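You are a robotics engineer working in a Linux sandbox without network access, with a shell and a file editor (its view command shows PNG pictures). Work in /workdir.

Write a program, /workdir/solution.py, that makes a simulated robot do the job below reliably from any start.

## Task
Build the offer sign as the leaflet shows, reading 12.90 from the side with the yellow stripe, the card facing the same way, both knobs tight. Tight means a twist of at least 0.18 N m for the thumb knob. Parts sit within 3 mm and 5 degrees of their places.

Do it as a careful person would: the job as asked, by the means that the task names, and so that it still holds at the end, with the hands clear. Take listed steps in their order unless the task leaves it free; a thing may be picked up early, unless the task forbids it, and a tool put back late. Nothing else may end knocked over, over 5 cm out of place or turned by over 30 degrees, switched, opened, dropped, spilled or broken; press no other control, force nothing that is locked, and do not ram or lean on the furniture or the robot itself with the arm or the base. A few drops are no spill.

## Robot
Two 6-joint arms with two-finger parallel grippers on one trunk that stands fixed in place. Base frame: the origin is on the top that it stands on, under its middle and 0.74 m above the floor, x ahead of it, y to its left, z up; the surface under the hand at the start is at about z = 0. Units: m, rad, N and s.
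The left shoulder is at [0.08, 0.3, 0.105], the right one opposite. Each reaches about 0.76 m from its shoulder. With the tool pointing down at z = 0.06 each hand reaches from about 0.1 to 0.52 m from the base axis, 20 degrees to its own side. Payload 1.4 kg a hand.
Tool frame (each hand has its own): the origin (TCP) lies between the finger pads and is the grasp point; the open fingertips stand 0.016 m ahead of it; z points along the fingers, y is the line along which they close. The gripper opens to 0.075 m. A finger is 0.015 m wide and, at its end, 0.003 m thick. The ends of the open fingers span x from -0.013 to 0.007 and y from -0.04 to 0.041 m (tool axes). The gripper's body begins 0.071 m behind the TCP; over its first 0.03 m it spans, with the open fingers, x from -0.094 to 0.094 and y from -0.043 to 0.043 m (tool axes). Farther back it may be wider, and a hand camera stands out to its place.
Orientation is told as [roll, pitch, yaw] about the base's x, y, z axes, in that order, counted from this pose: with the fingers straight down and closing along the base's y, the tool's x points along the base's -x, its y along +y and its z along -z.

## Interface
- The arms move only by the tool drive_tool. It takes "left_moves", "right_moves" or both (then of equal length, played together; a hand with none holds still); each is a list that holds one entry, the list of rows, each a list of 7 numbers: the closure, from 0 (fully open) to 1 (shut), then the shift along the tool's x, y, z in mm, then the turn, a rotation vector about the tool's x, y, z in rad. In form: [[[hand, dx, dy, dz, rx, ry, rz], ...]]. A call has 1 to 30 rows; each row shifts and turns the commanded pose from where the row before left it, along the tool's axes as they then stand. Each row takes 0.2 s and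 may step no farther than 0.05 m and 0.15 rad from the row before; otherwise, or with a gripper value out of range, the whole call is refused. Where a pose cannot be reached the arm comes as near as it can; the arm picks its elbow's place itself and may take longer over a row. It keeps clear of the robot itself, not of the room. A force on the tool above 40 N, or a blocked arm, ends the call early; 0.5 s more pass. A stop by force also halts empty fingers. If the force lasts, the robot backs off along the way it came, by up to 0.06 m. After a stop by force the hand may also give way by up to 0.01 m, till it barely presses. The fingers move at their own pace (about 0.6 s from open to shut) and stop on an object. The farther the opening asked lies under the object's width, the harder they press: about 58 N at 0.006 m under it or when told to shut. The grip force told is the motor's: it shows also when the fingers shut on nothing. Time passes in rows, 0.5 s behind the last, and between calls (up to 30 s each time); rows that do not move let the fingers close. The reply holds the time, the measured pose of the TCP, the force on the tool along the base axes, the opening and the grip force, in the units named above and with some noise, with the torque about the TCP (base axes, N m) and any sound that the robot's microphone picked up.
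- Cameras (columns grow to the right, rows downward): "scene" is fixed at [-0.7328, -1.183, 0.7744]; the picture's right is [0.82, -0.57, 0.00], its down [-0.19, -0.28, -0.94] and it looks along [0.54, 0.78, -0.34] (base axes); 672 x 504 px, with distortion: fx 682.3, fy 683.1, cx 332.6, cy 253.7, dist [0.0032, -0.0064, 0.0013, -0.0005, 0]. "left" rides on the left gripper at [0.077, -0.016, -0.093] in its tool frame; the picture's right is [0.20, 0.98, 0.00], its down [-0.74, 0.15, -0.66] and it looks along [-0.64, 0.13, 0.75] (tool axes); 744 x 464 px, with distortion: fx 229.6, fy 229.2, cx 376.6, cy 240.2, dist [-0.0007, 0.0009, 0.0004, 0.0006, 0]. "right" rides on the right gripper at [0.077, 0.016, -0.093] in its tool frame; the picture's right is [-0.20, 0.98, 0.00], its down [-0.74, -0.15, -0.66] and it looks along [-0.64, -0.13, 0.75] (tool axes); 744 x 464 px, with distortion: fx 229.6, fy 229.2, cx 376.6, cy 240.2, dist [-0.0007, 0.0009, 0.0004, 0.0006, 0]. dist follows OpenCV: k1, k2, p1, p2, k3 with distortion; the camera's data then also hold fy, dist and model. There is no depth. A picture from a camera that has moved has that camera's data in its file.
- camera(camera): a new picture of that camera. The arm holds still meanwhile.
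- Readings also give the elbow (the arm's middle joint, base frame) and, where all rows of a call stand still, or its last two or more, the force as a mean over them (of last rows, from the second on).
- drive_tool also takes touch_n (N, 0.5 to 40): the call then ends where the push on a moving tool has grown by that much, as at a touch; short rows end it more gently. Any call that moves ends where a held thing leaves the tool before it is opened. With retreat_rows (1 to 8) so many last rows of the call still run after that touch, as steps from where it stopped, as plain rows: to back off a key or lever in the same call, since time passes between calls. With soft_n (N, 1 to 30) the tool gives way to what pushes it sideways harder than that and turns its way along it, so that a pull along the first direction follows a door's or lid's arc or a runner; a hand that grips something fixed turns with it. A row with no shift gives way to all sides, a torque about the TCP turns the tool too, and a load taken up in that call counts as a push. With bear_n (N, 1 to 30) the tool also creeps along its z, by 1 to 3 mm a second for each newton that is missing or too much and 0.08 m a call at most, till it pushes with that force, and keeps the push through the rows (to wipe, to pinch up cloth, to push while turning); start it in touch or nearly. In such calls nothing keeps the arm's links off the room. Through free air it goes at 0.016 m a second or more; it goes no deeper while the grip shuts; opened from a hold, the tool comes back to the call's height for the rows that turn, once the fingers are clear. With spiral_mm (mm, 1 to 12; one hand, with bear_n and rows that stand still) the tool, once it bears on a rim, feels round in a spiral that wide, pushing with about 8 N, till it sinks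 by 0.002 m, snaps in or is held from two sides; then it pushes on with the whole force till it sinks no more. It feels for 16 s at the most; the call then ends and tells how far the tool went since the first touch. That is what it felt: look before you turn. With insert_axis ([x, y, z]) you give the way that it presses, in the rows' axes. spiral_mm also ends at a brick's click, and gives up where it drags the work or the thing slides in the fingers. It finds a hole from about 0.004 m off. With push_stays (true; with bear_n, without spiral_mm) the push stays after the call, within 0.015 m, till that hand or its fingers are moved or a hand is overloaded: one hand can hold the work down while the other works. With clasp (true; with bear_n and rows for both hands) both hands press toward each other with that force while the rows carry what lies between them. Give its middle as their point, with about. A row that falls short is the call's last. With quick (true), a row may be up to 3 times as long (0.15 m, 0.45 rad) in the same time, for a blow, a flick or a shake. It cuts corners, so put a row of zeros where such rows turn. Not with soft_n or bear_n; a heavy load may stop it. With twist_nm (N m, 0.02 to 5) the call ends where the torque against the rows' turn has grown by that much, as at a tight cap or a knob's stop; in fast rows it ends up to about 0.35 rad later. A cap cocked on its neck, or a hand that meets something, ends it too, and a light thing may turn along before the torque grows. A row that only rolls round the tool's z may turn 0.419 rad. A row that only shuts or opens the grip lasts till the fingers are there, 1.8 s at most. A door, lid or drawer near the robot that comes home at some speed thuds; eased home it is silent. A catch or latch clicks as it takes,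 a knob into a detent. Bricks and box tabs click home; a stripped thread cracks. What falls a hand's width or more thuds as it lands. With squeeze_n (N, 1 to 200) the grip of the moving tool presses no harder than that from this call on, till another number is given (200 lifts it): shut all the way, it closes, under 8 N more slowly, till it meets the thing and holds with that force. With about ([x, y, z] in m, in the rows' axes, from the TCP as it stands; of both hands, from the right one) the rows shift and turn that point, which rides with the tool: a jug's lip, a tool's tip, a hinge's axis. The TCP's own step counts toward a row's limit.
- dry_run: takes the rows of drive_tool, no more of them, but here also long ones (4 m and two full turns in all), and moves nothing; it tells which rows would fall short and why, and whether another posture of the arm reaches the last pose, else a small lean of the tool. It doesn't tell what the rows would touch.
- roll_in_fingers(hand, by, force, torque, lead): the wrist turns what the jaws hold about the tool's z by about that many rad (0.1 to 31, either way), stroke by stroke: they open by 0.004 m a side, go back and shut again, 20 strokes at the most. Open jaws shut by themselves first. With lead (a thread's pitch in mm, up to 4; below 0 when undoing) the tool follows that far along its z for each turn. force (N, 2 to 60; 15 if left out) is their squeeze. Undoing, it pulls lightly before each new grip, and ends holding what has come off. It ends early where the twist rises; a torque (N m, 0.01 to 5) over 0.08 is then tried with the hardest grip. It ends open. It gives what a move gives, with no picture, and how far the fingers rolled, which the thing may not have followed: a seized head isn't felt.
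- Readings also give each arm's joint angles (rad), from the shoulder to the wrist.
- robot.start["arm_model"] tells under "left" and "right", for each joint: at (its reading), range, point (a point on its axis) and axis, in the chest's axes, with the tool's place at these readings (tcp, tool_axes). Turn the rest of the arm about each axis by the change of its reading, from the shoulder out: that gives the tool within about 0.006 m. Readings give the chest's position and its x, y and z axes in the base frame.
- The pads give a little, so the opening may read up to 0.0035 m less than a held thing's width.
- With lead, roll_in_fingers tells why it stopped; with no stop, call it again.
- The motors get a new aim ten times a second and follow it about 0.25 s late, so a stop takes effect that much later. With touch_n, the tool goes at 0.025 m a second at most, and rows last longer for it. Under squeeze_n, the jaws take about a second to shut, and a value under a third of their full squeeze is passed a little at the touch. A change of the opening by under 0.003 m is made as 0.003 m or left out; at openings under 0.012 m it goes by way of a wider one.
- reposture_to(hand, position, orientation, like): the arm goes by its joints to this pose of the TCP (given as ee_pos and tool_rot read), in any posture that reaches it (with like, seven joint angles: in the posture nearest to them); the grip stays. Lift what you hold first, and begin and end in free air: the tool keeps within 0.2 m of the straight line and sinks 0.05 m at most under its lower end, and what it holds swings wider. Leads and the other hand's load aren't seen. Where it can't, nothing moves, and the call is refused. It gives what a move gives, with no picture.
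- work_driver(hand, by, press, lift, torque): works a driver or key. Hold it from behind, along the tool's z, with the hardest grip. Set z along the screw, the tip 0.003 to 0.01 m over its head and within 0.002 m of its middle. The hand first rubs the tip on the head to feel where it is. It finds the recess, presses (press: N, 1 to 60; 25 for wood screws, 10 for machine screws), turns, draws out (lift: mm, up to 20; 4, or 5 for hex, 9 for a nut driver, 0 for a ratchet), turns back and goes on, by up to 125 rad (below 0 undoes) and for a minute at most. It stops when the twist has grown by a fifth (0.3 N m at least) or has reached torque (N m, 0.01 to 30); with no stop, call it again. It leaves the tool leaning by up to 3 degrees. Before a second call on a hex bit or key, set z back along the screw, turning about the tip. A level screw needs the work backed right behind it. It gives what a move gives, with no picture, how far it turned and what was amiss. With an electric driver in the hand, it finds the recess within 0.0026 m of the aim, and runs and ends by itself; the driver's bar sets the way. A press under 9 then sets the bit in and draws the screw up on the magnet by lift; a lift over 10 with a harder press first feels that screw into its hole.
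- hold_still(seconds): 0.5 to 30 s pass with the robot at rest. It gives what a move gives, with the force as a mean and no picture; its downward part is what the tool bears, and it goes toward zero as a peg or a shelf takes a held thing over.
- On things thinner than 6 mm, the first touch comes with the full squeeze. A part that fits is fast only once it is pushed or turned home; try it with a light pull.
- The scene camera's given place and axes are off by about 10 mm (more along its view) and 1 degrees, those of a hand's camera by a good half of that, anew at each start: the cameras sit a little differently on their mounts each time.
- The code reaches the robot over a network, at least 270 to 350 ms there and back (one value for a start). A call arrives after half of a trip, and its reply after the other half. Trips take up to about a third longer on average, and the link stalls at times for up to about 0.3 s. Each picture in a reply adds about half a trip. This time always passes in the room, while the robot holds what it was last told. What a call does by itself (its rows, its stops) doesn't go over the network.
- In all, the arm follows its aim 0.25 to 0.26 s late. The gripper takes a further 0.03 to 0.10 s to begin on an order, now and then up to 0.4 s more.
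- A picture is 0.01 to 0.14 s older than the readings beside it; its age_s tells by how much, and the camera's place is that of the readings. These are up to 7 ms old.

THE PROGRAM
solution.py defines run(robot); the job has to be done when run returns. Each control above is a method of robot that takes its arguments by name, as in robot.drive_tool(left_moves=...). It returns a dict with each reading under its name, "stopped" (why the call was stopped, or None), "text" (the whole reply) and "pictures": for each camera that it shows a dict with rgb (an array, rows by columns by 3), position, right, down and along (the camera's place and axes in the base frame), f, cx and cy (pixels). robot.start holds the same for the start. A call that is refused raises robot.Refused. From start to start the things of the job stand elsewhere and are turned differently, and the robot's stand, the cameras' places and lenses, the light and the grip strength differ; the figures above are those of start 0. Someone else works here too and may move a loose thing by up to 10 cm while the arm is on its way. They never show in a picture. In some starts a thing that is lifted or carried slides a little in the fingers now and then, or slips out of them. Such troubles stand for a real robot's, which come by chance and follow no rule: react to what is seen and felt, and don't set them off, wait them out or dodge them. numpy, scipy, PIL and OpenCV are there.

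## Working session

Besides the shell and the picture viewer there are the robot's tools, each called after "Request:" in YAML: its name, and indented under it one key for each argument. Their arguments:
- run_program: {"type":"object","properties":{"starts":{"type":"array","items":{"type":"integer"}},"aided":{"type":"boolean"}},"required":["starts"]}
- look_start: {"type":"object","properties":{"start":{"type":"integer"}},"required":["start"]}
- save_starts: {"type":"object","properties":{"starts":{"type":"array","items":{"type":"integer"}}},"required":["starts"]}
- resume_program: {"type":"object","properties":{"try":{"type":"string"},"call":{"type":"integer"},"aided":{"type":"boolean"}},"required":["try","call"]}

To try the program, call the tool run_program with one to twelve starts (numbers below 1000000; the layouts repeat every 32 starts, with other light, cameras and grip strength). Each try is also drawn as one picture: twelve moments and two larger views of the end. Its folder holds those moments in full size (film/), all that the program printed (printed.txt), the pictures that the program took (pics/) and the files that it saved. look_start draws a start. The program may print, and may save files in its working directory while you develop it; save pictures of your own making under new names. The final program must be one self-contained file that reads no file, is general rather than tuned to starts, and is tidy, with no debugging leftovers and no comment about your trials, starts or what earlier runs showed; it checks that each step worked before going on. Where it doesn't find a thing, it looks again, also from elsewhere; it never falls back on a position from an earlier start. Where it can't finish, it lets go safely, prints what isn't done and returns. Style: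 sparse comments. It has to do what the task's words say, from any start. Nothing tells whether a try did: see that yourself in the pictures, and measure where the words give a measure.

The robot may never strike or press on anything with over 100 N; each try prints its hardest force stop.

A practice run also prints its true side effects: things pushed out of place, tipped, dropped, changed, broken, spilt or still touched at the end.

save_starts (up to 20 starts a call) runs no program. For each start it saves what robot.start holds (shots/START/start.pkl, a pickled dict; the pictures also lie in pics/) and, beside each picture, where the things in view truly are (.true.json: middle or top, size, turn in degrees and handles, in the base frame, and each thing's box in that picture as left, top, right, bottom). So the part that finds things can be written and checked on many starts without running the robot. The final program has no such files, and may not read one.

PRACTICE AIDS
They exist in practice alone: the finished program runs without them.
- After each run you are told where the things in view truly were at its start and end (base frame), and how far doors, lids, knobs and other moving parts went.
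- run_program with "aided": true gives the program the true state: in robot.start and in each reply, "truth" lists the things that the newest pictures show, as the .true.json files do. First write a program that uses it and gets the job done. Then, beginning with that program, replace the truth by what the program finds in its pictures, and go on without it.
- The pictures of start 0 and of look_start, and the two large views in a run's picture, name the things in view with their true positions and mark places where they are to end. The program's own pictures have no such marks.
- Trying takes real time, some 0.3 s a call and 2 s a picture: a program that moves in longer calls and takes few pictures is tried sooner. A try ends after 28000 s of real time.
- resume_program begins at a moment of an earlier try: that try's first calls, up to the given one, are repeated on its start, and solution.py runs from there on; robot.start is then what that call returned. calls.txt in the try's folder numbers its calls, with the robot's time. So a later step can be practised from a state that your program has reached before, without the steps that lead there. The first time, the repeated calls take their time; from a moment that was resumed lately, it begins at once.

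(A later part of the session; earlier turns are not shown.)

```bash
cd /workdir; cat > /tmp/e.py <<'E'
import sys;sys.path.insert(0,'/workdir/tools')
from ed import *
rep('h_','''# The robot keeps these balls apart by itself.
''','''# The robot may refuse to bring these balls together.
''')
rep('h_','''        bulk = apply(arm.tool(q), HAND_BULK[:, :3] * [1, arm.side, 1])
        gaps = np.minimum(gaps, gaps_to_balls(bulk, HAND_BULK[:, 3], ARM_FEET[:, :3], ARM_FEET[:, 3]).min(1))
''','''        gaps = np.minimum(gaps, 0.02 + gap_to_feet(arm, q) / 3 if working else gap_to_feet(arm, q))
''')
rep('h_','''def posture_pool(arm):''','''def gap_to_feet(arm, q):
    bulk = apply(arm.tool(q), HAND_BULK[:, :3] * [1, arm.side, 1])
    return gaps_to_balls(bulk, HAND_BULK[:, 3], ARM_FEET[:, :3], ARM_FEET[:, 3]).min(1)


def posture_pool(arm):''')
rep('i_','''    def follow(self, arm, goals''','''    def allows(self, arm, q):
        """Whether the robot's guard against touching its own body lets an arm take a posture."""
        rows = np.c_[np.zeros(12), rows_through(np.linspace(arm.aim, q, 13))].round(9)
        with suppress(self.robot.Refused):
            text = self.robot.dry_run(**{arm.name + "_moves": [rows.tolist()]})["text"]
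            return not ("robot's body" in text and "no clear posture" in text)
        return True

    def follow(self, arm, goals''')
sub('k_','''        for cost, arm, k, seat in sorted(options''','''        return None

    def free_spots''','''        for cost, arm, k, seat in sorted(options, key=lambda option: option[0])[:60]:
            grasp, width, ends = grasps.poses[k], grasps.widths[k], np.array([thing.T, seat.poses()[-1]])
            if cost < np.inf and all(self.way_out(arm, thing, T, T @ grasp, width + OPENING) is not None for T in ends):
                q = arm.solve(ends @ grasp)
                if all(self.drive.allows(arm, each) for each in q[gap_to_feet(arm, q) < 0.03]):
                    return Plan(cost, arm, grasp, width, seat)
''')
rep('/workdir/dev/lay.py',"    def camera(self","    def dry_run(self,**k): return {'text':''}\n    def camera(self")
E
python /tmp/e.py; export OMP_NUM_THREADS=1; time python dev/plans.py 2>&1 | cut -c1-420
```

```text
0 14s P:l0.2 w12 t-37 (0,-2) | P:l0.2 w12 t-22 (0,14) | TR:l1.8 w24 t29 (-99,0) d10 | .:l1.3 w14 t0 (-4,6) | 2:r2.0 w14 t-7 (-4,-2) > l0.8 w14 t14 (-13,13) | 9:l1.4 w14 t14 (-4,-2) > l0.7 w14 t-7 (4,6) | 1:l1.2 w14 t-29 (-10,13) | 0:l1.8 w37 t0 (0,-2) > l0.9 w14 t7 (13,6) | CR:l0.8 w24 t-37 (-99,-2) | C:l0.4 w4 t-29 (-68,4) | TOP:l5.9 w24 t-14 (-99,0) > l1.4 w24 t-22 (-110,0) | K:l0.3 w28 t-22 (0,-3) | K:l0.3 w28 t-2
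1 19s P:l0.5 w12 t-37 (4,-2) | P:r0.3 w12 t-37 (0,-2) | TR:l2.3 w24 t-37 (-76,0) d35 | .:r0.1 w17 t-14 (0,-2) | 2:r1.7 w14 t-30 (-4,-2) > l0.7 w14 t-7 (-4,6) | 9:r0.5 w14 t-7 (4,13) | 1:r1.1 w14 t-37 (-10,13) | 0:r1.6 w14 t-30 (-4,-2) > r0.8 w14 t0 (13,6) | CR:l0.7 w24 t-30 (-22,-3) d15 | C:r0.3 w4 t-37 (0,4) | TOP:l0.9 w24 t-45 (0,1) | K:l0.3 w28 t37 (0,-1) | K:l0.5 w28 t-37 (0,-1)
  early top rail l6.8 w24 t30 (-33,0)
2 12s P:l0.2 w12 t-37 (0,-2) | P:l0.3 w12 t-30 (0,31) | TR:l2.6 w24 t-37 (-88,0) d35 | .:l0.3 w17 t0 (0,-12) | 2:l1.7 w35 t0 (0,-2) > l0.8 w14 t14 (-13,13) | 9:l1.4 w14 t-14 (4,-2) > l0.7 w14 t-7 (4,6) | 1:l1.0 w14 t-37 (-10,13) | 0:l1.8 w14 t-30 (-4,-2) > l0.9 w14 t7 (13,6) | CR:l1.0 w24 t-37 (-99,-2) | C:l0.4 w4 t-29 (-68,4) | TOP:l1.4 w24 t-29 (-110,-1) | K:l0.7 w28 t37 (0,-1) | K:l0.3 w28 t-29 (0,-1)
3 15s P:r0.4 w12 t-37 (0,-2) | P:r0.3 w12 t-37 (0,-2) | TR:l2.0 w24 t-37 (77,0) d35 | .:r1.1 w17 t22 (0,6) | 2:r1.5 w14 t0 (4,-2) > l0.7 w14 t-7 (-4,6) | 9:r0.4 w14 t-7 (4,13) | 1:r1.1 w14 t-37 (-10,13) | 0:r1.7 w14 t29 (-4,-12) > r0.8 w14 t0 (13,6) | CR:l0.9 w24 t-29 (22,-2) d15 | C:r0.2 w4 t-37 (0,4) | TOP:l0.9 w24 t-45 (0,1) | K:l0.2 w28 t-22 (0,-4) | K:r0.3 w28 t-22 (0,-3)
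  early top rail RAKE l c0.7 p55 len110 push0
  early top rail RAKE l c0.6 p27 len110 push0
  early top rail RAKE l c2.8 p22 len49 push2
4 13s P:l0.2 w12 t-37 (0,-2) | P:l0.3 w12 t-22 (0,14) | TR:l2.1 w24 t-37 (-76,0) d35 | .:l0.1 w17 t-14 (0,-2) | 2:l4.3 w14 t14 (13,7) > l1.7 w14 t-14 (-4,13) | 9:l0.6 w14 t-7 (4,13) | 1:l1.0 w14 t-37 (-10,13) | 0:l0.9 w14 t0 (13,6) | CR:l1.3 w24 t-29 (0,-2) d15 | C:l0.1 w4 t-37 (0,4) | TOP:l1.2 w24 t-22 (-88,0) | K:l0.3 w28 t-22 (0,-4) | K:l0.5 w28 t-29 (0,-1)
5 13s P:l0.3 w12 t-37 (0,-2) | P:l0.4 w12 t-37 (0,-2) | TR:l1.8 w24 t-37 (-76,0) d35 | .:r1.0 w17 t14 (0,-12) | 2:r1.0 w14 t-22 (4,-2) > l0.5 w14 t-7 (-4,13) | 9:r1.3 w14 t-14 (13,13) | 1:r1.5 w14 t-37 (-10,13) | 0:r1.9 w37 t-14 (0,-2) > l0.9 w14 t-37 (13,6) | CR:l0.6 w24 t-29 (10,-2) d15 | C:l0.2 w4 t-37 (0,4) | TOP:l1.1 w24 t-29 (-22,-1) | K:l0.3 w28 t-30 (0,-2) | K:l0.3 w28 t-22 (0,-4)
  early knob RAKE l c2.3 p45 len110 push0
6 18s P:l0.4 w12 t-37 (0,-2) | P:l0.4 w12 t-37 (0,-2) | TR:l1.7 w24 t30 (98,0) d10 | .:l1.3 w14 t0 (-4,12) | 2:l1.9 w14 t-14 (-4,13) | 9:r1.3 w36 t30 (0,-2) > l0.6 w14 t-7 (4,6) | 1:l1.2 w14 t-37 (-10,13) | 0:l1.9 w37 t-45 (0,6) > l0.8 w14 t0 (13,6) | CR:l1.7 w24 t-37 (-88,-2) | C:r0.6 w4 t-29 (51,4) | TOP:l6.6 w24 t-45 (0,1) > l1.5 w24 t30 (110,0) | K:l0.7 w28 t-37 (0,-1) | K:l0.3 w28 t-22 (0,-3)
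  early top rail RAKE l c-0.2 p22 len109 push0
7 14s P:l0.2 w12 t-37 (0,-2) | P:l0.2 w12 t-22 (0,14) | TR:l2.1 w24 t-37 (77,0) d35 | .:l0.4 w14 t-22 (-4,7) > l0.1 w17 t-14 (0,-2) | 2:l3.4 w14 t-22 (-4,-2) > l1.7 w14 t-14 (-4,13) | 9:l1.5 w14 t7 (13,6) | 1:l1.1 w14 t-37 (-10,13) | 0:l1.6 w37 t0 (0,-2) > l0.8 w14 t0 (13,6) | CR:l1.3 w24 t-30 (0,-3) d15 | C:l0.1 w4 t-37 (0,4) | TOP:l1.1 w24 t-22 (-88,0) | K:l0.4 w28 t-22 (0,-3) | K:l0.3 w28 t-30 (0,-2)
8 17s P:r0.3 w12 t-37 (0,-2) | P:r0.2 w12 t-37 (0,-2) | TR:l2.0 w24 t-37 (-76,0) d35 | .:r0.2 w17 t-14 (0,-2) | 2:r1.3 w14 t0 (4,6) > l0.6 w14 t-7 (-4,13) | 9:r0.8 w36 t0 (0,-2) > r0.4 w14 t-7 (4,13) | 1:r2.3 w14 t-14 (0,-2) > l1.0 w14 t0 (-10,6) | 0:r1.6 w14 t-22 (-4,-2) > r0.8 w14 t0 (13,6) | CR:l0.6 w24 t-30 (-22,-3) d15 | C:r0.1 w4 t-37 (0,4) | TOP:l0.8 w24 t-22 (32,0) | K:l0.1 w28 t-22 (0,-4) | K:l0.4 w28 t-29 (
9 17s P:l0.4 w12 t-37 (4,-2) | P:r0.3 w12 t-37 (0,-2) | TR:l1.7 w24 t37 (-99,0) d10 | .:r0.8 w17 t22 (0,13) | 2:l1.0 w35 t0 (0,-2) > l0.5 w14 t-7 (-4,13) | 9:r1.3 w36 t0 (0,6) > r0.6 w14 t-7 (4,13) | 1:r2.0 w31 t0 (0,-2) > l1.0 w14 t0 (-10,6) | 0:l1.4 w14 t-37 (13,6) | CR:l0.6 w24 t-29 (22,-2) d15 | C:r0.3 w4 t-37 (0,4) | TOP:l0.8 w24 t-22 (0,-1) | K:l0.6 w28 t-37 (0,-1) | K:l0.7 w28 t-30 (0,-3)
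30 15s P:r0.3 w12 t-37 (0,-2) | P:r0.5 w12 t-37 (0,-2) | TR:r2.5 w24 t22 (-44,0) d20 | .:r0.5 w17 t-37 (0,-2) | 2:l1.5 w14 t-37 (-4,-2) > r0.6 w14 t-7 (-4,6) | 9:r5.6 w36 t-59 (0,13) > r1.0 w14 t14 (13,13) | 1:r2.0 w14 t0 (0,-2) > r1.0 w14 t0 (-10,6) | 0:r1.1 w14 t-37 (13,6) | CR:r1.0 w24 t-37 (-88,-2) | C:r0.6 w4 t-30 (0,-10) | TOP:l1.6 w24 t-45 (32,1) | K:r0.2 w28 t-22 (0,-3) | K:r0.6 w28 t-22 (0,-3)
11 10s P:l0.2 w12 t-37 (0,-2) | P:l0.3 w12 t-30 (0,31) | TR:l2.6 w24 t-37 (-88,0) d35 | .:l1.3 w14 t0 (-4,6) | 2:l1.7 w14 t-14 (-4,13) | 9:l1.1 w14 t7 (13,6) | 1:l1.2 w14 t-37 (-10,13) | 0:l0.9 w14 t7 (13,6) | CR:l0.7 w24 t-37 (-99,-2) | C:l0.4 w4 t-29 (-68,4) | TOP:l5.8 w24 t14 (-88,0) > l1.3 w24 t-30 (110,0) | K:l0.2 w28 t-22 (0,-3) | K:l0.6 w28 t-37 (0,-1)
12 15s P:l0.4 w12 t-37 (4,-2) | P:r0.3 w12 t-37 (0,-2) | TR:l2.0 w24 t-37 (-76,0) d35 | .:r0.1 w17 t-14 (0,-2) | 2:r1.7 w14 t-14 (-4,13) | 9:r1.0 w14 t22 (-4,6) > r0.4 w14 t-7 (4,13) | 1:r1.3 w14 t-29 (-10,13) | 0:r0.8 w14 t0 (13,6) | CR:l0.7 w24 t-30 (-22,-3) d15 | C:r0.2 w4 t-37 (0,4) | TOP:l1.0 w24 t-45 (0,1) | K:l0.1 w28 t-22 (0,-4) | K:r0.2 w28 t-22 (0,-3)
13 16s P:l0.4 w12 t-37 (0,-2) | P:r0.3 w12 t-37 (0,-2) | TR:l2.0 w24 t-37 (-76,0) d35 | .:r0.3 w17 t0 (0,-2) > r0.1 w17 t-14 (0,-2) | 2:r1.7 w14 t-22 (-4,-2) > l0.7 w14 t-7 (-4,6) | 9:r0.5 w14 t-7 (4,13) | 1:r1.1 w14 t-37 (-10,13) | 0:r1.0 w14 t0 (13,6) | CR:l0.7 w24 t-30 (-22,-3) d15 | C:r0.3 w4 t-37 (0,4) | TOP:l1.0 w24 t-22 (65,0) | K:l0.1 w28 t-22 (0,-4) | K:r0.3 w28 t-22 (0,-4)
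16 13s P:r0.3 w12 t-37 (0,-2) | P:r0.3 w12 t-30 (0,31) | TR:r2.6 w24 t-37 (77,0) d35 | .:r0.3 w17 t-7 (0,-2) | 2:r1.8 w14 t-14 (-4,13) | 9:r0.7 w14 t-7 (4,13) | 1:r2.0 w14 t7 (0,-2) > r1.0 w14 t-37 (-10,13) | 0:r1.6 w37 t0 (0,-2) > r0.8 w14 t0 (13,6) | CR:l0.9 w24 t-30 (-22,-3) d15 | C:r0.2 w4 t-37 (0,4) | TOP:l1.2 w24 t-45 (65,1) | K:l0.3 w28 t-29 (0,-4) | K:r0.2 w28 t-30 (0,-2)
18 12s P:l0.4 w12 t-30 (4,31) | P:l0.4 w12 t-37 (4,-2) | TR:l1.9 w24 t-37 (-76,0) d35 | .:l0.7 w17 t-22 (0,-2) | 2:r1.2 w14 t-14 (4,-2) > l0.6 w14 t-7 (-4,6) | 9:r3.6 w14 t-22 (4,-2) > l1.8 w14 t-14 (13,13) | 1:l1.5 w14 t0 (-10,6) | 0:l0.8 w14 t-37 (13,6) | CR:l0.7 w24 t-37 (87,-2) | C:l0.2 w4 t-37 (0,4) | TOP:l1.0 w24 t-45 (-11,1) | K:l0.3 w28 t-30 (0,-2) | K:l0.2 w28 t37 (0,-1)
19 14s P:r0.4 w12 t-37 (0,-2) | P:r0.2 w12 t-37 (0,-2) | TR:l2.0 w24 t-37 (77,0) d35 | .:r0.2 w17 t-14 (0,-2) | 2:r1.7 w14 t-14 (-4,13) | 9:r0.8 w36 t0 (0,-2) > r0.4 w14 t-7 (4,13) | 1:r2.1 w14 t-22 (0,13) | 0:r0.8 w14 t0 (13,6) | CR:l0.7 w24 t-30 (-22,-3) d15 | C:r0.1 w4 t-37 (0,4) | TOP:l1.1 w24 t-22 (10,0) | K:l0.2 w28 t-30 (0,-3) | K:r0.3 w28 t-22 (0,-4)
20 16s P:l0.3 w12 t-37 (0,-2) | P:r0.3 w12 t-37 (-4,-2) | TR:l1.8 w24 t29 (98,0) d10 | .:r0.7 w14 t-37 (4,-2) > l0.1 w17 t-14 (0,-2) | 2:r1.1 w14 t-14 (-4,-2) > l0.4 w14 t-7 (-4,13) | 9:r0.7 w14 t-7 (4,6) | 1:r1.4 w14 t-29 (-10,13) | 0:l2.4 w37 t-37 (0,-2) > l0.9 w14 t-37 (13,6) | CR:l0.6 w24 t-29 (22,-2) d15 | C:l0.2 w4 t-37 (0,4) | TOP:l0.8 w24 t-22 (0,-1) | K:l0.4 w28 t-22 (0,-4) | K:l0.3 w28 t-30 (0,-3)
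10 12s P:r0.3 w12 t-37 (0,-2) | P:r0.3 w12 t-30 (0,31) | TR:r3.9 w24 t-37 (-22,0) d60 | .:r0.2 w17 t-14 (0,-2) | 2:r1.7 w14 t-14 (-4,13) | 9:r0.6 w14 t-7 (4,13) | 1:r1.2 w14 t-37 (-10,13) | 0:r1.6 w37 t0 (0,-2) > r0.8 w14 t0 (13,6) | CR:l1.0 w24 t-29 (22,-2) d15 | C:r0.1 w4 t-37 (0,4) | TOP:l0.9 w24 t-45 (0,1) | K:r0.6 w28 t37 (0,-1) | K:r0.7 w28 t-37 (0,-1)
14 14s P:l0.3 w12 t-37 (0,-2) | P:r0.4 w12 t-37 (-4,-2) | TR:l1.9 w24 t30 (-88,0) d20 | .:r0.3 w17 t-30 (0,-2) | 2:l1.2 w14 t-45 (4,-2) > l0.4 w14 t-7 (-4,13) | 9:r1.6 w14 t-30 (-4,-2) > r0.7 w14 t-7 (4,6) | 1:r2.4 w14 t-37 (0,6) > l1.0 w14 t0 (-10,6) | 0:r1.0 w14 t-7 (4,6) | CR:l0.6 w24 t-29 (22,-2) d15 | C:l0.2 w4 t-37 (0,4) | TOP:l0.8 w24 t-22 (0,-1) | K:l0.5 w28 t-22 (0,-4) | K:l0.3 w28 t-29 (0,-4)
15 13s P:l0.3 w12 t-30 (0,31) | P:l0.3 w12 t-37 (0,-2) | TR:l1.8 w24 t-37 (-76,0) d35 | .:l0.4 w14 t22 (-4,-12) > l0.1 w17 t-14 (0,-2) | 2:l0.8 w14 t-7 (-4,6) | 9:r3.6 w14 t-29 (4,-2) > l1.8 w14 t-14 (13,13) | 1:r2.1 w31 t-22 (0,-2) > l1.0 w14 t0 (-10,6) | 0:l1.1 w14 t-37 (13,6) | CR:l0.7 w24 t-37 (87,-2) | C:l0.2 w4 t-37 (0,4) | TOP:l0.9 w24 t-45 (10,1) | K:l0.3 w28 t-30 (0,-2) | K:l0.1 w28 t-22 (0,-4)
17 12s P:r0.3 w12 t-37 (0,-2) | P:r0.3 w12 t-30 (0,31) | TR:l2.5 w24 t-30 (-22,0) d60 | .:r0.6 w17 t-14 (0,7) | 2:r3.1 w35 t0 (0,6) > l1.5 w14 t-14 (-13,13) | 9:r1.6 w14 t7 (13,6) | 1:r1.0 w14 t-37 (-10,13) | 0:r0.8 w14 t0 (13,6) | CR:l1.2 w24 t-29 (22,-5) d15 | C:r0.2 w4 t-37 (0,4) | TOP:l1.1 w24 t-45 (0,1) | K:l0.3 w28 t-29 (0,-4) | K:r0.5 w28 t-29 (0,-1)
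real	5m23.311s
user	5m14.538s
sys	0m4.907s
```

```bash
cd /workdir; cat tools/build.py; python tools/build.py dev/common.py dev/r_all.py; python -m pyflakes solution.py 2>&1 | head
```

```text
import glob,sys,os
def source(extra=()):
    return '\n\n'.join(open(f).read().rstrip('\n')+'\n' for f in sorted(glob.glob('/workdir/src/[a-z]*.py'))+list(extra))
def load(extra=()):
    """build the library as module 'sol'"""
    os.makedirs('/tmp/b',exist_ok=True);p='/tmp/b/sol%d.py'%os.getpid();open(p,'w').write(source(extra))
    import importlib.util
    sp=importlib.util.spec_from_file_location('sol',p);m=importlib.util.module_from_spec(sp);sys.modules['sol']=m;sp.loader.exec_module(m)
    import numpy as np;np.set_printoptions(precision=4,suppress=True,linewidth=170)
    return m
if __name__=='__main__':
    open('/workdir/solution.py','w').write(source(sys.argv[1:]))
python3.13: No module named pyflakes
```

Request:
run_program:
  starts: [21,22,23,24,25,26]
  aided: true

```text
start 21: the program ran to its end; ended at 2627 s after 1128 calls; force stops 0; side effects: none; picture: runs/027_start21/film.png
truly, at the start (base frame, m): tile rail middle [0.189, 0.517, 0.007], turned 19.0 degrees; card rail middle [0.254, 0.374, 0.01], turned 17.0 degrees; top rail middle [0.561, 0.431, 0.006], turned 32.0 degrees; sign post middle [0.375, 0.148, 0.091], turned -63.0 degrees; sign post middle [0.402, 0.094, 0.091], turned -63.0 degrees; offer card middle [0.428, 0.141, 0.043], turned -63.0 degrees; figure one tile middle [0.34, -0.013, 0.025], turned 54.0 degrees; figure two tile middle [0.152, 0.021, 0.025], turned 98.0 degrees; decimal point tile middle [0.249, -0.061, 0.025], turned 91.0 degrees; figure nine tile middle [0.251, -0.211, 0.025], turned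 162.0 degrees; figure zero tile middle [0.41, -0.059, 0.025], turned -112.0 degrees; thumb knob middle [0.151, 0.224, 0.01], turned 5.0 degrees; thumb knob middle [0.147, 0.155, 0.01], turned 4.0 degrees; figure three tile middle [0.315, -0.2, 0.025], turned -86.0 degrees; post holder middle [0.407, 0.13, 0.012], turned -63.0 degrees; sign base middle [0.25, 0.15, 0.018], turned -90.0 degrees
truly, at the end (base frame, m): tile rail middle [0.25, 0.15, 0.047], turned -90.0 degrees; card rail middle [0.25, 0.15, 0.104], turned -90.0 degrees; top rail middle [0.251, 0.151, 0.168], turned -90.0 degrees; sign post middle [0.25, 0.25, 0.099], turned -2.0 degrees; sign post middle [0.25, 0.05, 0.099], turned -93.0 degrees; offer card middle [0.25, 0.15, 0.136], turned -90.0 degrees; figure one tile middle [0.25, 0.214, 0.073], turned -90.0 degrees; figure two tile middle [0.25, 0.18, 0.073], turned -89.0 degrees; decimal point tile middle [0.251, 0.153, 0.073], turned -90.0 degrees; figure nine tile middle [0.25, 0.126, 0.073], turned -90.0 degrees; figure zero tile middle [0.25, 0.088, 0.073], turned -90.0 degrees; thumb knob middle [0.25, 0.25, 0.184], turned -67.0 degrees; thumb knob middle [0.25, 0.05, 0.184], turned -50.0 degrees; lane divider middle [0.27, -0.499, 0.026], turned -92.0 degrees; lane divider middle [0.27, -0.546, 0.026], turned -89.0 degrees; lane divider middle [0.27, -0.593, 0.026], turned -91.0 degrees
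BAD []
ODD 662 ['every row is in reach']
ODD 663 ['every row is in reach']
ODD 693 ["left hand would fall short: row 4, 5, 6, 7, 8, 9, 10, 11, 12 (row 4: the arm would meet the robot's body; short by 0.002 m and 0.07 rad; another posture of the arm reaches the last pose)"]
ODD 927 ['every row is in reach']
DONE
cpu 132 calls 1128 rss 348

start 22: the program ran to its end; ended at 2671 s after 1160 calls; force stops 0; side effects: none; picture: runs/027_start22/film.png
truly, at the start (base frame, m): tile rail middle [0.176, 0.51, 0.007], turned -50.0 degrees; card rail middle [0.378, 0.427, 0.01], turned -86.0 degrees; top rail middle [0.469, 0.411, 0.006], turned -82.0 degrees; sign post middle [0.363, 0.095, 0.091], turned -98.0 degrees; sign post middle [0.355, 0.036, 0.091], turned -98.0 degrees; offer card middle [0.403, 0.06, 0.043], turned -98.0 degrees; figure one tile middle [0.248, -0.204, 0.025], turned 61.0 degrees; figure two tile middle [0.527, 0.15, 0.025], turned 25.0 degrees; decimal point tile middle [0.082, 0.129, 0.025], turned 43.0 degrees; figure nine tile middle [0.126, 0.077, 0.025], turned -15.0 degrees; figure zero tile middle [0.4, -0.262, 0.025], turned 178.0 degrees; thumb knob middle [0.142, 0.246, 0.01], turned -143.0 degrees; figure three tile middle [0.315, -0.2, 0.025], turned -86.0 degrees; sign base middle [0.25, 0.15, 0.018], turned -90.0 degrees; offer sign leaflet middle [0.58, -0.129, 0.133], turned -92.0 degrees; violet price fence middle [0.38, -0.515, 0.026], turned -90.0 degrees
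truly, at the end (base frame, m): tile rail middle [0.251, 0.15, 0.047], turned 90.0 degrees; card rail middle [0.378, 0.427, 0.01], turned -86.0 degrees; top rail middle [0.469, 0.411, 0.006], turned -82.0 degrees; sign post middle [0.25, 0.25, 0.099], turned -90.0 degrees; sign post middle [0.25, 0.05, 0.099], turned -180.0 degrees; offer card middle [0.403, 0.06, 0.043], turned -98.0 degrees; figure one tile middle [0.25, 0.215, 0.073], turned -90.0 degrees; figure two tile middle [0.25, 0.182, 0.073], turned -90.0 degrees; decimal point tile middle [0.25, 0.156, 0.073], turned -90.0 degrees; figure nine tile middle [0.251, 0.121, 0.066], turned -102.0 degrees; figure zero tile middle [0.157, 0.068, 0.025], turned -39.0 degrees; thumb knob middle [0.083, 0.49, 0.01], turned -163.0 degrees; thumb knob middle [0.235, 0.365, 0.01], turned 68.0 degrees; lane divider middle [0.27, -0.499, 0.026], turned -92.0 degrees; lane divider middle [0.27, -0.546, 0.026], turned -89.0 degrees; lane divider middle [0.27, -0.593, 0.026], turned -91.0 degrees
BAD []
ODD 118 ['every row is in reach']
ODD 119 ['every row is in reach']
ODD 260 ['every row is in reach']
ODD 261 ['right hand would fall short: row 6, 7, 8, 9, 10, 11, 12 (row 6: the arm would meet the other arm; short by 0.011 m and 0.035 rad; another posture of the arm reaches the last pose)']
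ODD 704 ['every row is in reach']
ODD 738 ['every row is in reach']
ODD 1007 ['every row is in reach']
ODD 1111 ['every row is in reach']
FAILED in the price Failure('the tile 0 could not be fitted')
cpu 180 calls 1160 rss 392

start 23: the program ran to its end; ended at 3056 s after 1333 calls; force stops 0; side effects: none; picture: runs/027_start23/film.png
truly, at the start (base frame, m): tile rail middle [0.21, 0.481, 0.007], turned -85.0 degrees; card rail middle [0.321, 0.37, 0.01], turned -89.0 degrees; top rail middle [0.456, 0.453, 0.006], turned 62.0 degrees; sign post middle [0.335, 0.15, 0.091], turned -83.0 degrees; sign post middle [0.342, 0.09, 0.091], turned -83.0 degrees; offer card middle [0.382, 0.126, 0.043], turned -83.0 degrees; figure one tile middle [0.233, -0.128, 0.025], turned -112.0 degrees; figure two tile middle [0.298, -0.144, 0.025], turned 122.0 degrees; decimal point tile middle [0.344, -0.216, 0.025], turned -109.0 degrees; figure nine tile middle [0.106, 0.056, 0.025], turned -2.0 degrees; figure zero tile middle [0.173, -0.314, 0.025], turned 33.0 degrees; thumb knob middle [0.11, 0.169, 0.01], turned -26.0 degrees; figure three tile middle [0.265, -0.25, 0.025], turned -86.0 degrees; post holder middle [0.359, 0.123, 0.012], turned -83.0 degrees; figure six tile middle [0.185, -0.18, 0.025], turned -92.0 degrees; peach price fence middle [0.41, -0.565, 0.026], turned -90.0 degrees
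truly, at the end (base frame, m): tile rail middle [0.2, 0.1, 0.047], turned 90.0 degrees; card rail middle [0.2, 0.1, 0.104], turned -90.0 degrees; top rail middle [0.2, 0.1, 0.168], turned -90.0 degrees; sign post middle [0.2, 0.2, 0.099], turned -92.0 degrees; sign post middle [0.2, 0.0, 0.099], turned 177.0 degrees; offer card middle [0.2, 0.1, 0.136], turned -90.0 degrees; figure one tile middle [0.2, 0.165, 0.073], turned -90.0 degrees; figure two tile middle [0.2, 0.131, 0.073], turned -90.0 degrees; decimal point tile middle [0.2, 0.105, 0.073], turned -90.0 degrees; figure nine tile middle [0.2, 0.078, 0.073], turned -91.0 degrees; figure zero tile middle [0.2, 0.039, 0.073], turned 89.0 degrees; thumb knob middle [0.2, 0.0, 0.184], turned -41.0 degrees; thumb knob middle [0.2, 0.2, 0.184], turned 159.0 degrees; lane divider middle [0.22, -0.549, 0.026], turned -92.0 degrees; lane divider middle [0.22, -0.643, 0.026], turned -91.0 degrees; aloe price fence middle [0.37, -0.565, 0.026], turned -90.0 degrees
BAD []
ODD 509 ['every row is in reach']
ODD 625 ['every row is in reach']
ODD 652 ['every row is in reach']
ODD 680 ["left hand would fall short: row 5, 6, 7, 8, 9, 10, 11, 12 (row 5: the arm would meet the robot's body; short by 0.003 m and 0.07 rad; another posture of the arm reaches the last pose)"]
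ODD 1090 ['every row is in reach']
DONE
cpu 177 calls 1333 rss 388

start 24: the program ran to its end; ended at 2460 s after 1028 calls; force stops 0; side effects: none; picture: runs/027_start24/film.png
truly, at the start (base frame, m): tile rail middle [0.364, 0.358, 0.007], turned -96.0 degrees; card rail middle [0.262, 0.444, 0.01], turned -90.0 degrees; top rail middle [0.568, 0.318, 0.006], turned -2.0 degrees; sign post middle [0.335, 0.126, 0.091], turned -90.0 degrees; sign post middle [0.334, 0.066, 0.091], turned -90.0 degrees; offer card middle [0.378, 0.096, 0.043], turned -90.0 degrees; figure one tile middle [0.363, -0.244, 0.025], turned 111.0 degrees; figure two tile middle [0.157, -0.163, 0.025], turned -106.0 degrees; decimal point tile middle [0.277, -0.023, 0.025], turned -109.0 degrees; figure nine tile middle [0.093, -0.069, 0.025], turned -115.0 degrees; figure zero tile middle [0.136, 0.172, 0.025], turned 117.0 degrees; thumb knob middle [0.155, 0.423, 0.01], turned -81.0 degrees; thumb knob middle [0.125, 0.473, 0.01], turned 21.0 degrees; figure three tile middle [0.315, -0.2, 0.025], turned -86.0 degrees; post holder middle [0.354, 0.096, 0.012], turned -90.0 degrees; sign base middle [0.25, 0.15, 0.018], turned -90.0 degrees
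truly, at the end (base frame, m): tile rail middle [0.25, 0.15, 0.047], turned -90.0 degrees; card rail middle [0.25, 0.15, 0.104], turned 90.0 degrees; top rail middle [0.25, 0.15, 0.168], turned -90.0 degrees; sign post middle [0.25, 0.25, 0.099], turned -92.0 degrees; sign post middle [0.25, 0.05, 0.099], turned 177.0 degrees; offer card middle [0.25, 0.15, 0.136], turned -90.0 degrees; figure one tile middle [0.25, 0.213, 0.073], turned -90.0 degrees; figure two tile middle [0.25, 0.179, 0.073], turned -89.0 degrees; decimal point tile middle [0.25, 0.152, 0.073], turned -90.0 degrees; figure nine tile middle [0.25, 0.126, 0.073], turned -90.0 degrees; figure zero tile middle [0.25, 0.089, 0.073], turned -90.0 degrees; thumb knob middle [0.25, 0.05, 0.184], turned 117.0 degrees; thumb knob middle [0.25, 0.25, 0.184], turned -134.0 degrees; lane divider middle [0.27, -0.499, 0.026], turned -92.0 degrees; lane divider middle [0.27, -0.546, 0.026], turned -89.0 degrees; lane divider middle [0.27, -0.593, 0.026], turned -91.0 degrees
BAD []
ODD 295 ['left hand would fall short: row 10, 11, 12 (row 10: the arm would meet the other arm; short by 0.014 m and 0.07 rad; no clear posture reaches the last pose from here; it does with the tool turned by [-0.244, 0.454, -0.122] rad about the base axes)']
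ODD 426 ['left hand would fall short: row 5, 6, 7, 8, 9, 10, 11, 12 (row 5: the arm would meet the other arm; short by 0.004 m and 0.017 rad; no clear posture reaches the last pose from here; it does with the tool turned by [0.105, -0.244, 0.0] rad about the base axes)']
REFUSED reposture_to it found no way there; nothing moved
REFUSED reposture_to it found no way there; nothing moved
ODD 454 ['every row is in reach']
ODD 619 ['every row is in reach']
ODD 831 ['every row is in reach']
DONE
cpu 130 calls 1026 rss 339

start 25: the program ran to its end; ended at 2542 s after 1139 calls; force stops 0; side effects: none; picture: runs/027_start25/film.png
truly, at the start (base frame, m): tile rail middle [0.459, 0.37, 0.007], turned -91.0 degrees; card rail middle [0.258, 0.528, 0.01], turned 156.0 degrees; top rail middle [0.58, 0.279, 0.006], turned -116.0 degrees; sign post middle [0.355, 0.206, 0.091], turned -89.0 degrees; sign post middle [0.355, 0.146, 0.091], turned -89.0 degrees; offer card middle [0.399, 0.177, 0.043], turned -89.0 degrees; figure one tile middle [0.13, -0.025, 0.025], turned 144.0 degrees; figure two tile middle [0.254, -0.062, 0.025], turned 50.0 degrees; decimal point tile middle [0.05, -0.099, 0.025], turned -88.0 degrees; figure nine tile middle [0.308, -0.255, 0.025], turned 166.0 degrees; figure zero tile middle [0.142, -0.165, 0.025], turned 154.0 degrees; thumb knob middle [0.229, 0.329, 0.01], turned -21.0 degrees; thumb knob middle [0.57, 0.458, 0.01], turned -19.0 degrees; post holder middle [0.375, 0.177, 0.012], turned -89.0 degrees; figure three tile middle [0.315, -0.2, 0.025], turned -86.0 degrees; offer sign leaflet middle [0.573, -0.15, 0.133], turned -92.0 degrees
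truly, at the end (base frame, m): tile rail middle [0.25, 0.15, 0.047], turned 90.0 degrees; card rail middle [0.25, 0.15, 0.104], turned 90.0 degrees; top rail middle [0.25, 0.15, 0.168], turned 90.0 degrees; sign post middle [0.25, 0.25, 0.099], turned -92.0 degrees; sign post middle [0.25, 0.05, 0.099], turned 177.0 degrees; offer card middle [0.25, 0.15, 0.136], turned -90.0 degrees; figure one tile middle [0.25, 0.214, 0.073], turned -90.0 degrees; figure two tile middle [0.25, 0.181, 0.073], turned -90.0 degrees; decimal point tile middle [0.25, 0.155, 0.073], turned -91.0 degrees; figure nine tile middle [0.25, 0.128, 0.073], turned -90.0 degrees; figure zero tile middle [0.25, 0.091, 0.073], turned -90.0 degrees; thumb knob middle [0.25, 0.05, 0.184], turned -32.0 degrees; thumb knob middle [0.25, 0.25, 0.184], turned -38.0 degrees; lane divider middle [0.27, -0.499, 0.026], turned -92.0 degrees; lane divider middle [0.27, -0.546, 0.026], turned -89.0 degrees; lane divider middle [0.27, -0.593, 0.026], turned -91.0 degrees
BAD []
ODD 245 ['left hand would fall short: row 6, 7, 8, 9, 10, 11, 12 (row 6: the arm would meet the other arm; short by 0.021 m and 0.122 rad; no clear posture reaches the last pose from here; it does with the tool turned by [-0.524, 0.0, 0.087] rad about the base axes)']
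ODD 246 ['every row is in reach']
ODD 495 ['every row is in reach']
ODD 924 ['every row is in reach']
DONE
cpu 134 calls 1139 rss 362

start 26: the program ran to its end; ended at 2423 s after 1065 calls; force stops 0; side effects: none; picture: runs/027_start26/film.png
truly, at the start (base frame, m): tile rail middle [0.244, 0.203, 0.007], turned -77.0 degrees; card rail middle [0.329, 0.152, 0.01], turned 100.0 degrees; top rail middle [0.496, 0.078, 0.006], turned -37.0 degrees; sign post middle [0.385, -0.11, 0.091], turned -90.0 degrees; sign post middle [0.385, -0.17, 0.091], turned -90.0 degrees; offer card middle [0.429, -0.14, 0.043], turned -90.0 degrees; figure one tile middle [0.144, -0.467, 0.025], turned 107.0 degrees; figure two tile middle [0.13, -0.398, 0.025], turned 153.0 degrees; decimal point tile middle [0.4, -0.309, 0.025], turned -58.0 degrees; figure nine tile middle [0.493, -0.141, 0.025], turned -140.0 degrees; figure zero tile middle [0.333, -0.245, 0.025], turned 112.0 degrees; thumb knob middle [0.116, 0.166, 0.01], turned -128.0 degrees; thumb knob middle [0.15, -0.089, 0.01], turned -24.0 degrees; post holder middle [0.405, -0.14, 0.012], turned -90.0 degrees; offer sign leaflet middle [0.625, -0.297, 0.133], turned -90.0 degrees; figure six tile middle [0.235, -0.43, 0.025], turned -92.0 degrees
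truly, at the end (base frame, m): tile rail middle [0.25, -0.15, 0.047], turned -90.0 degrees; card rail middle [0.25, -0.15, 0.104], turned 90.0 degrees; top rail middle [0.25, -0.151, 0.168], turned -90.0 degrees; sign post middle [0.25, -0.05, 0.099], turned -2.0 degrees; sign post middle [0.25, -0.25, 0.099], turned -92.0 degrees; offer card middle [0.25, -0.15, 0.136], turned -90.0 degrees; figure one tile middle [0.25, -0.086, 0.073], turned -90.0 degrees; figure two tile middle [0.249, -0.119, 0.073], turned -90.0 degrees; decimal point tile middle [0.25, -0.145, 0.073], turned -90.0 degrees; figure nine tile middle [0.25, -0.171, 0.073], turned -90.0 degrees; figure zero tile middle [0.25, -0.208, 0.073], turned -90.0 degrees; thumb knob middle [0.25, -0.05, 0.184], turned -64.0 degrees; thumb knob middle [0.25, -0.25, 0.184], turned -53.0 degrees; figure six tile middle [0.235, -0.43, 0.025], turned -92.0 degrees; figure three tile middle [0.315, -0.5, 0.025], turned -86.0 degrees
ODD 114 ['left hand out of reach, approached as far as the arm can: row 26 (row 26: the arm would meet the other arm; short by 0.005 m and 0.017 rad)']
BAD []
ODD 199 ['right hand would fall short: row 3, 4, 5, 6, 7, 8, 9, 10, 11, 12 (row 3: the arm would meet the other arm; short by 0.042 m and 0.14 rad; no clear posture reaches the last pose from here; it does with the tool turned by [0.157, 0.175, 0.122] rad about the base axes)']
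ODD 291 ['every row is in reach']
ODD 431 ['every row is in reach']
ODD 656 ['every row is in reach']
DONE
cpu 130 calls 1065 rss 357
```

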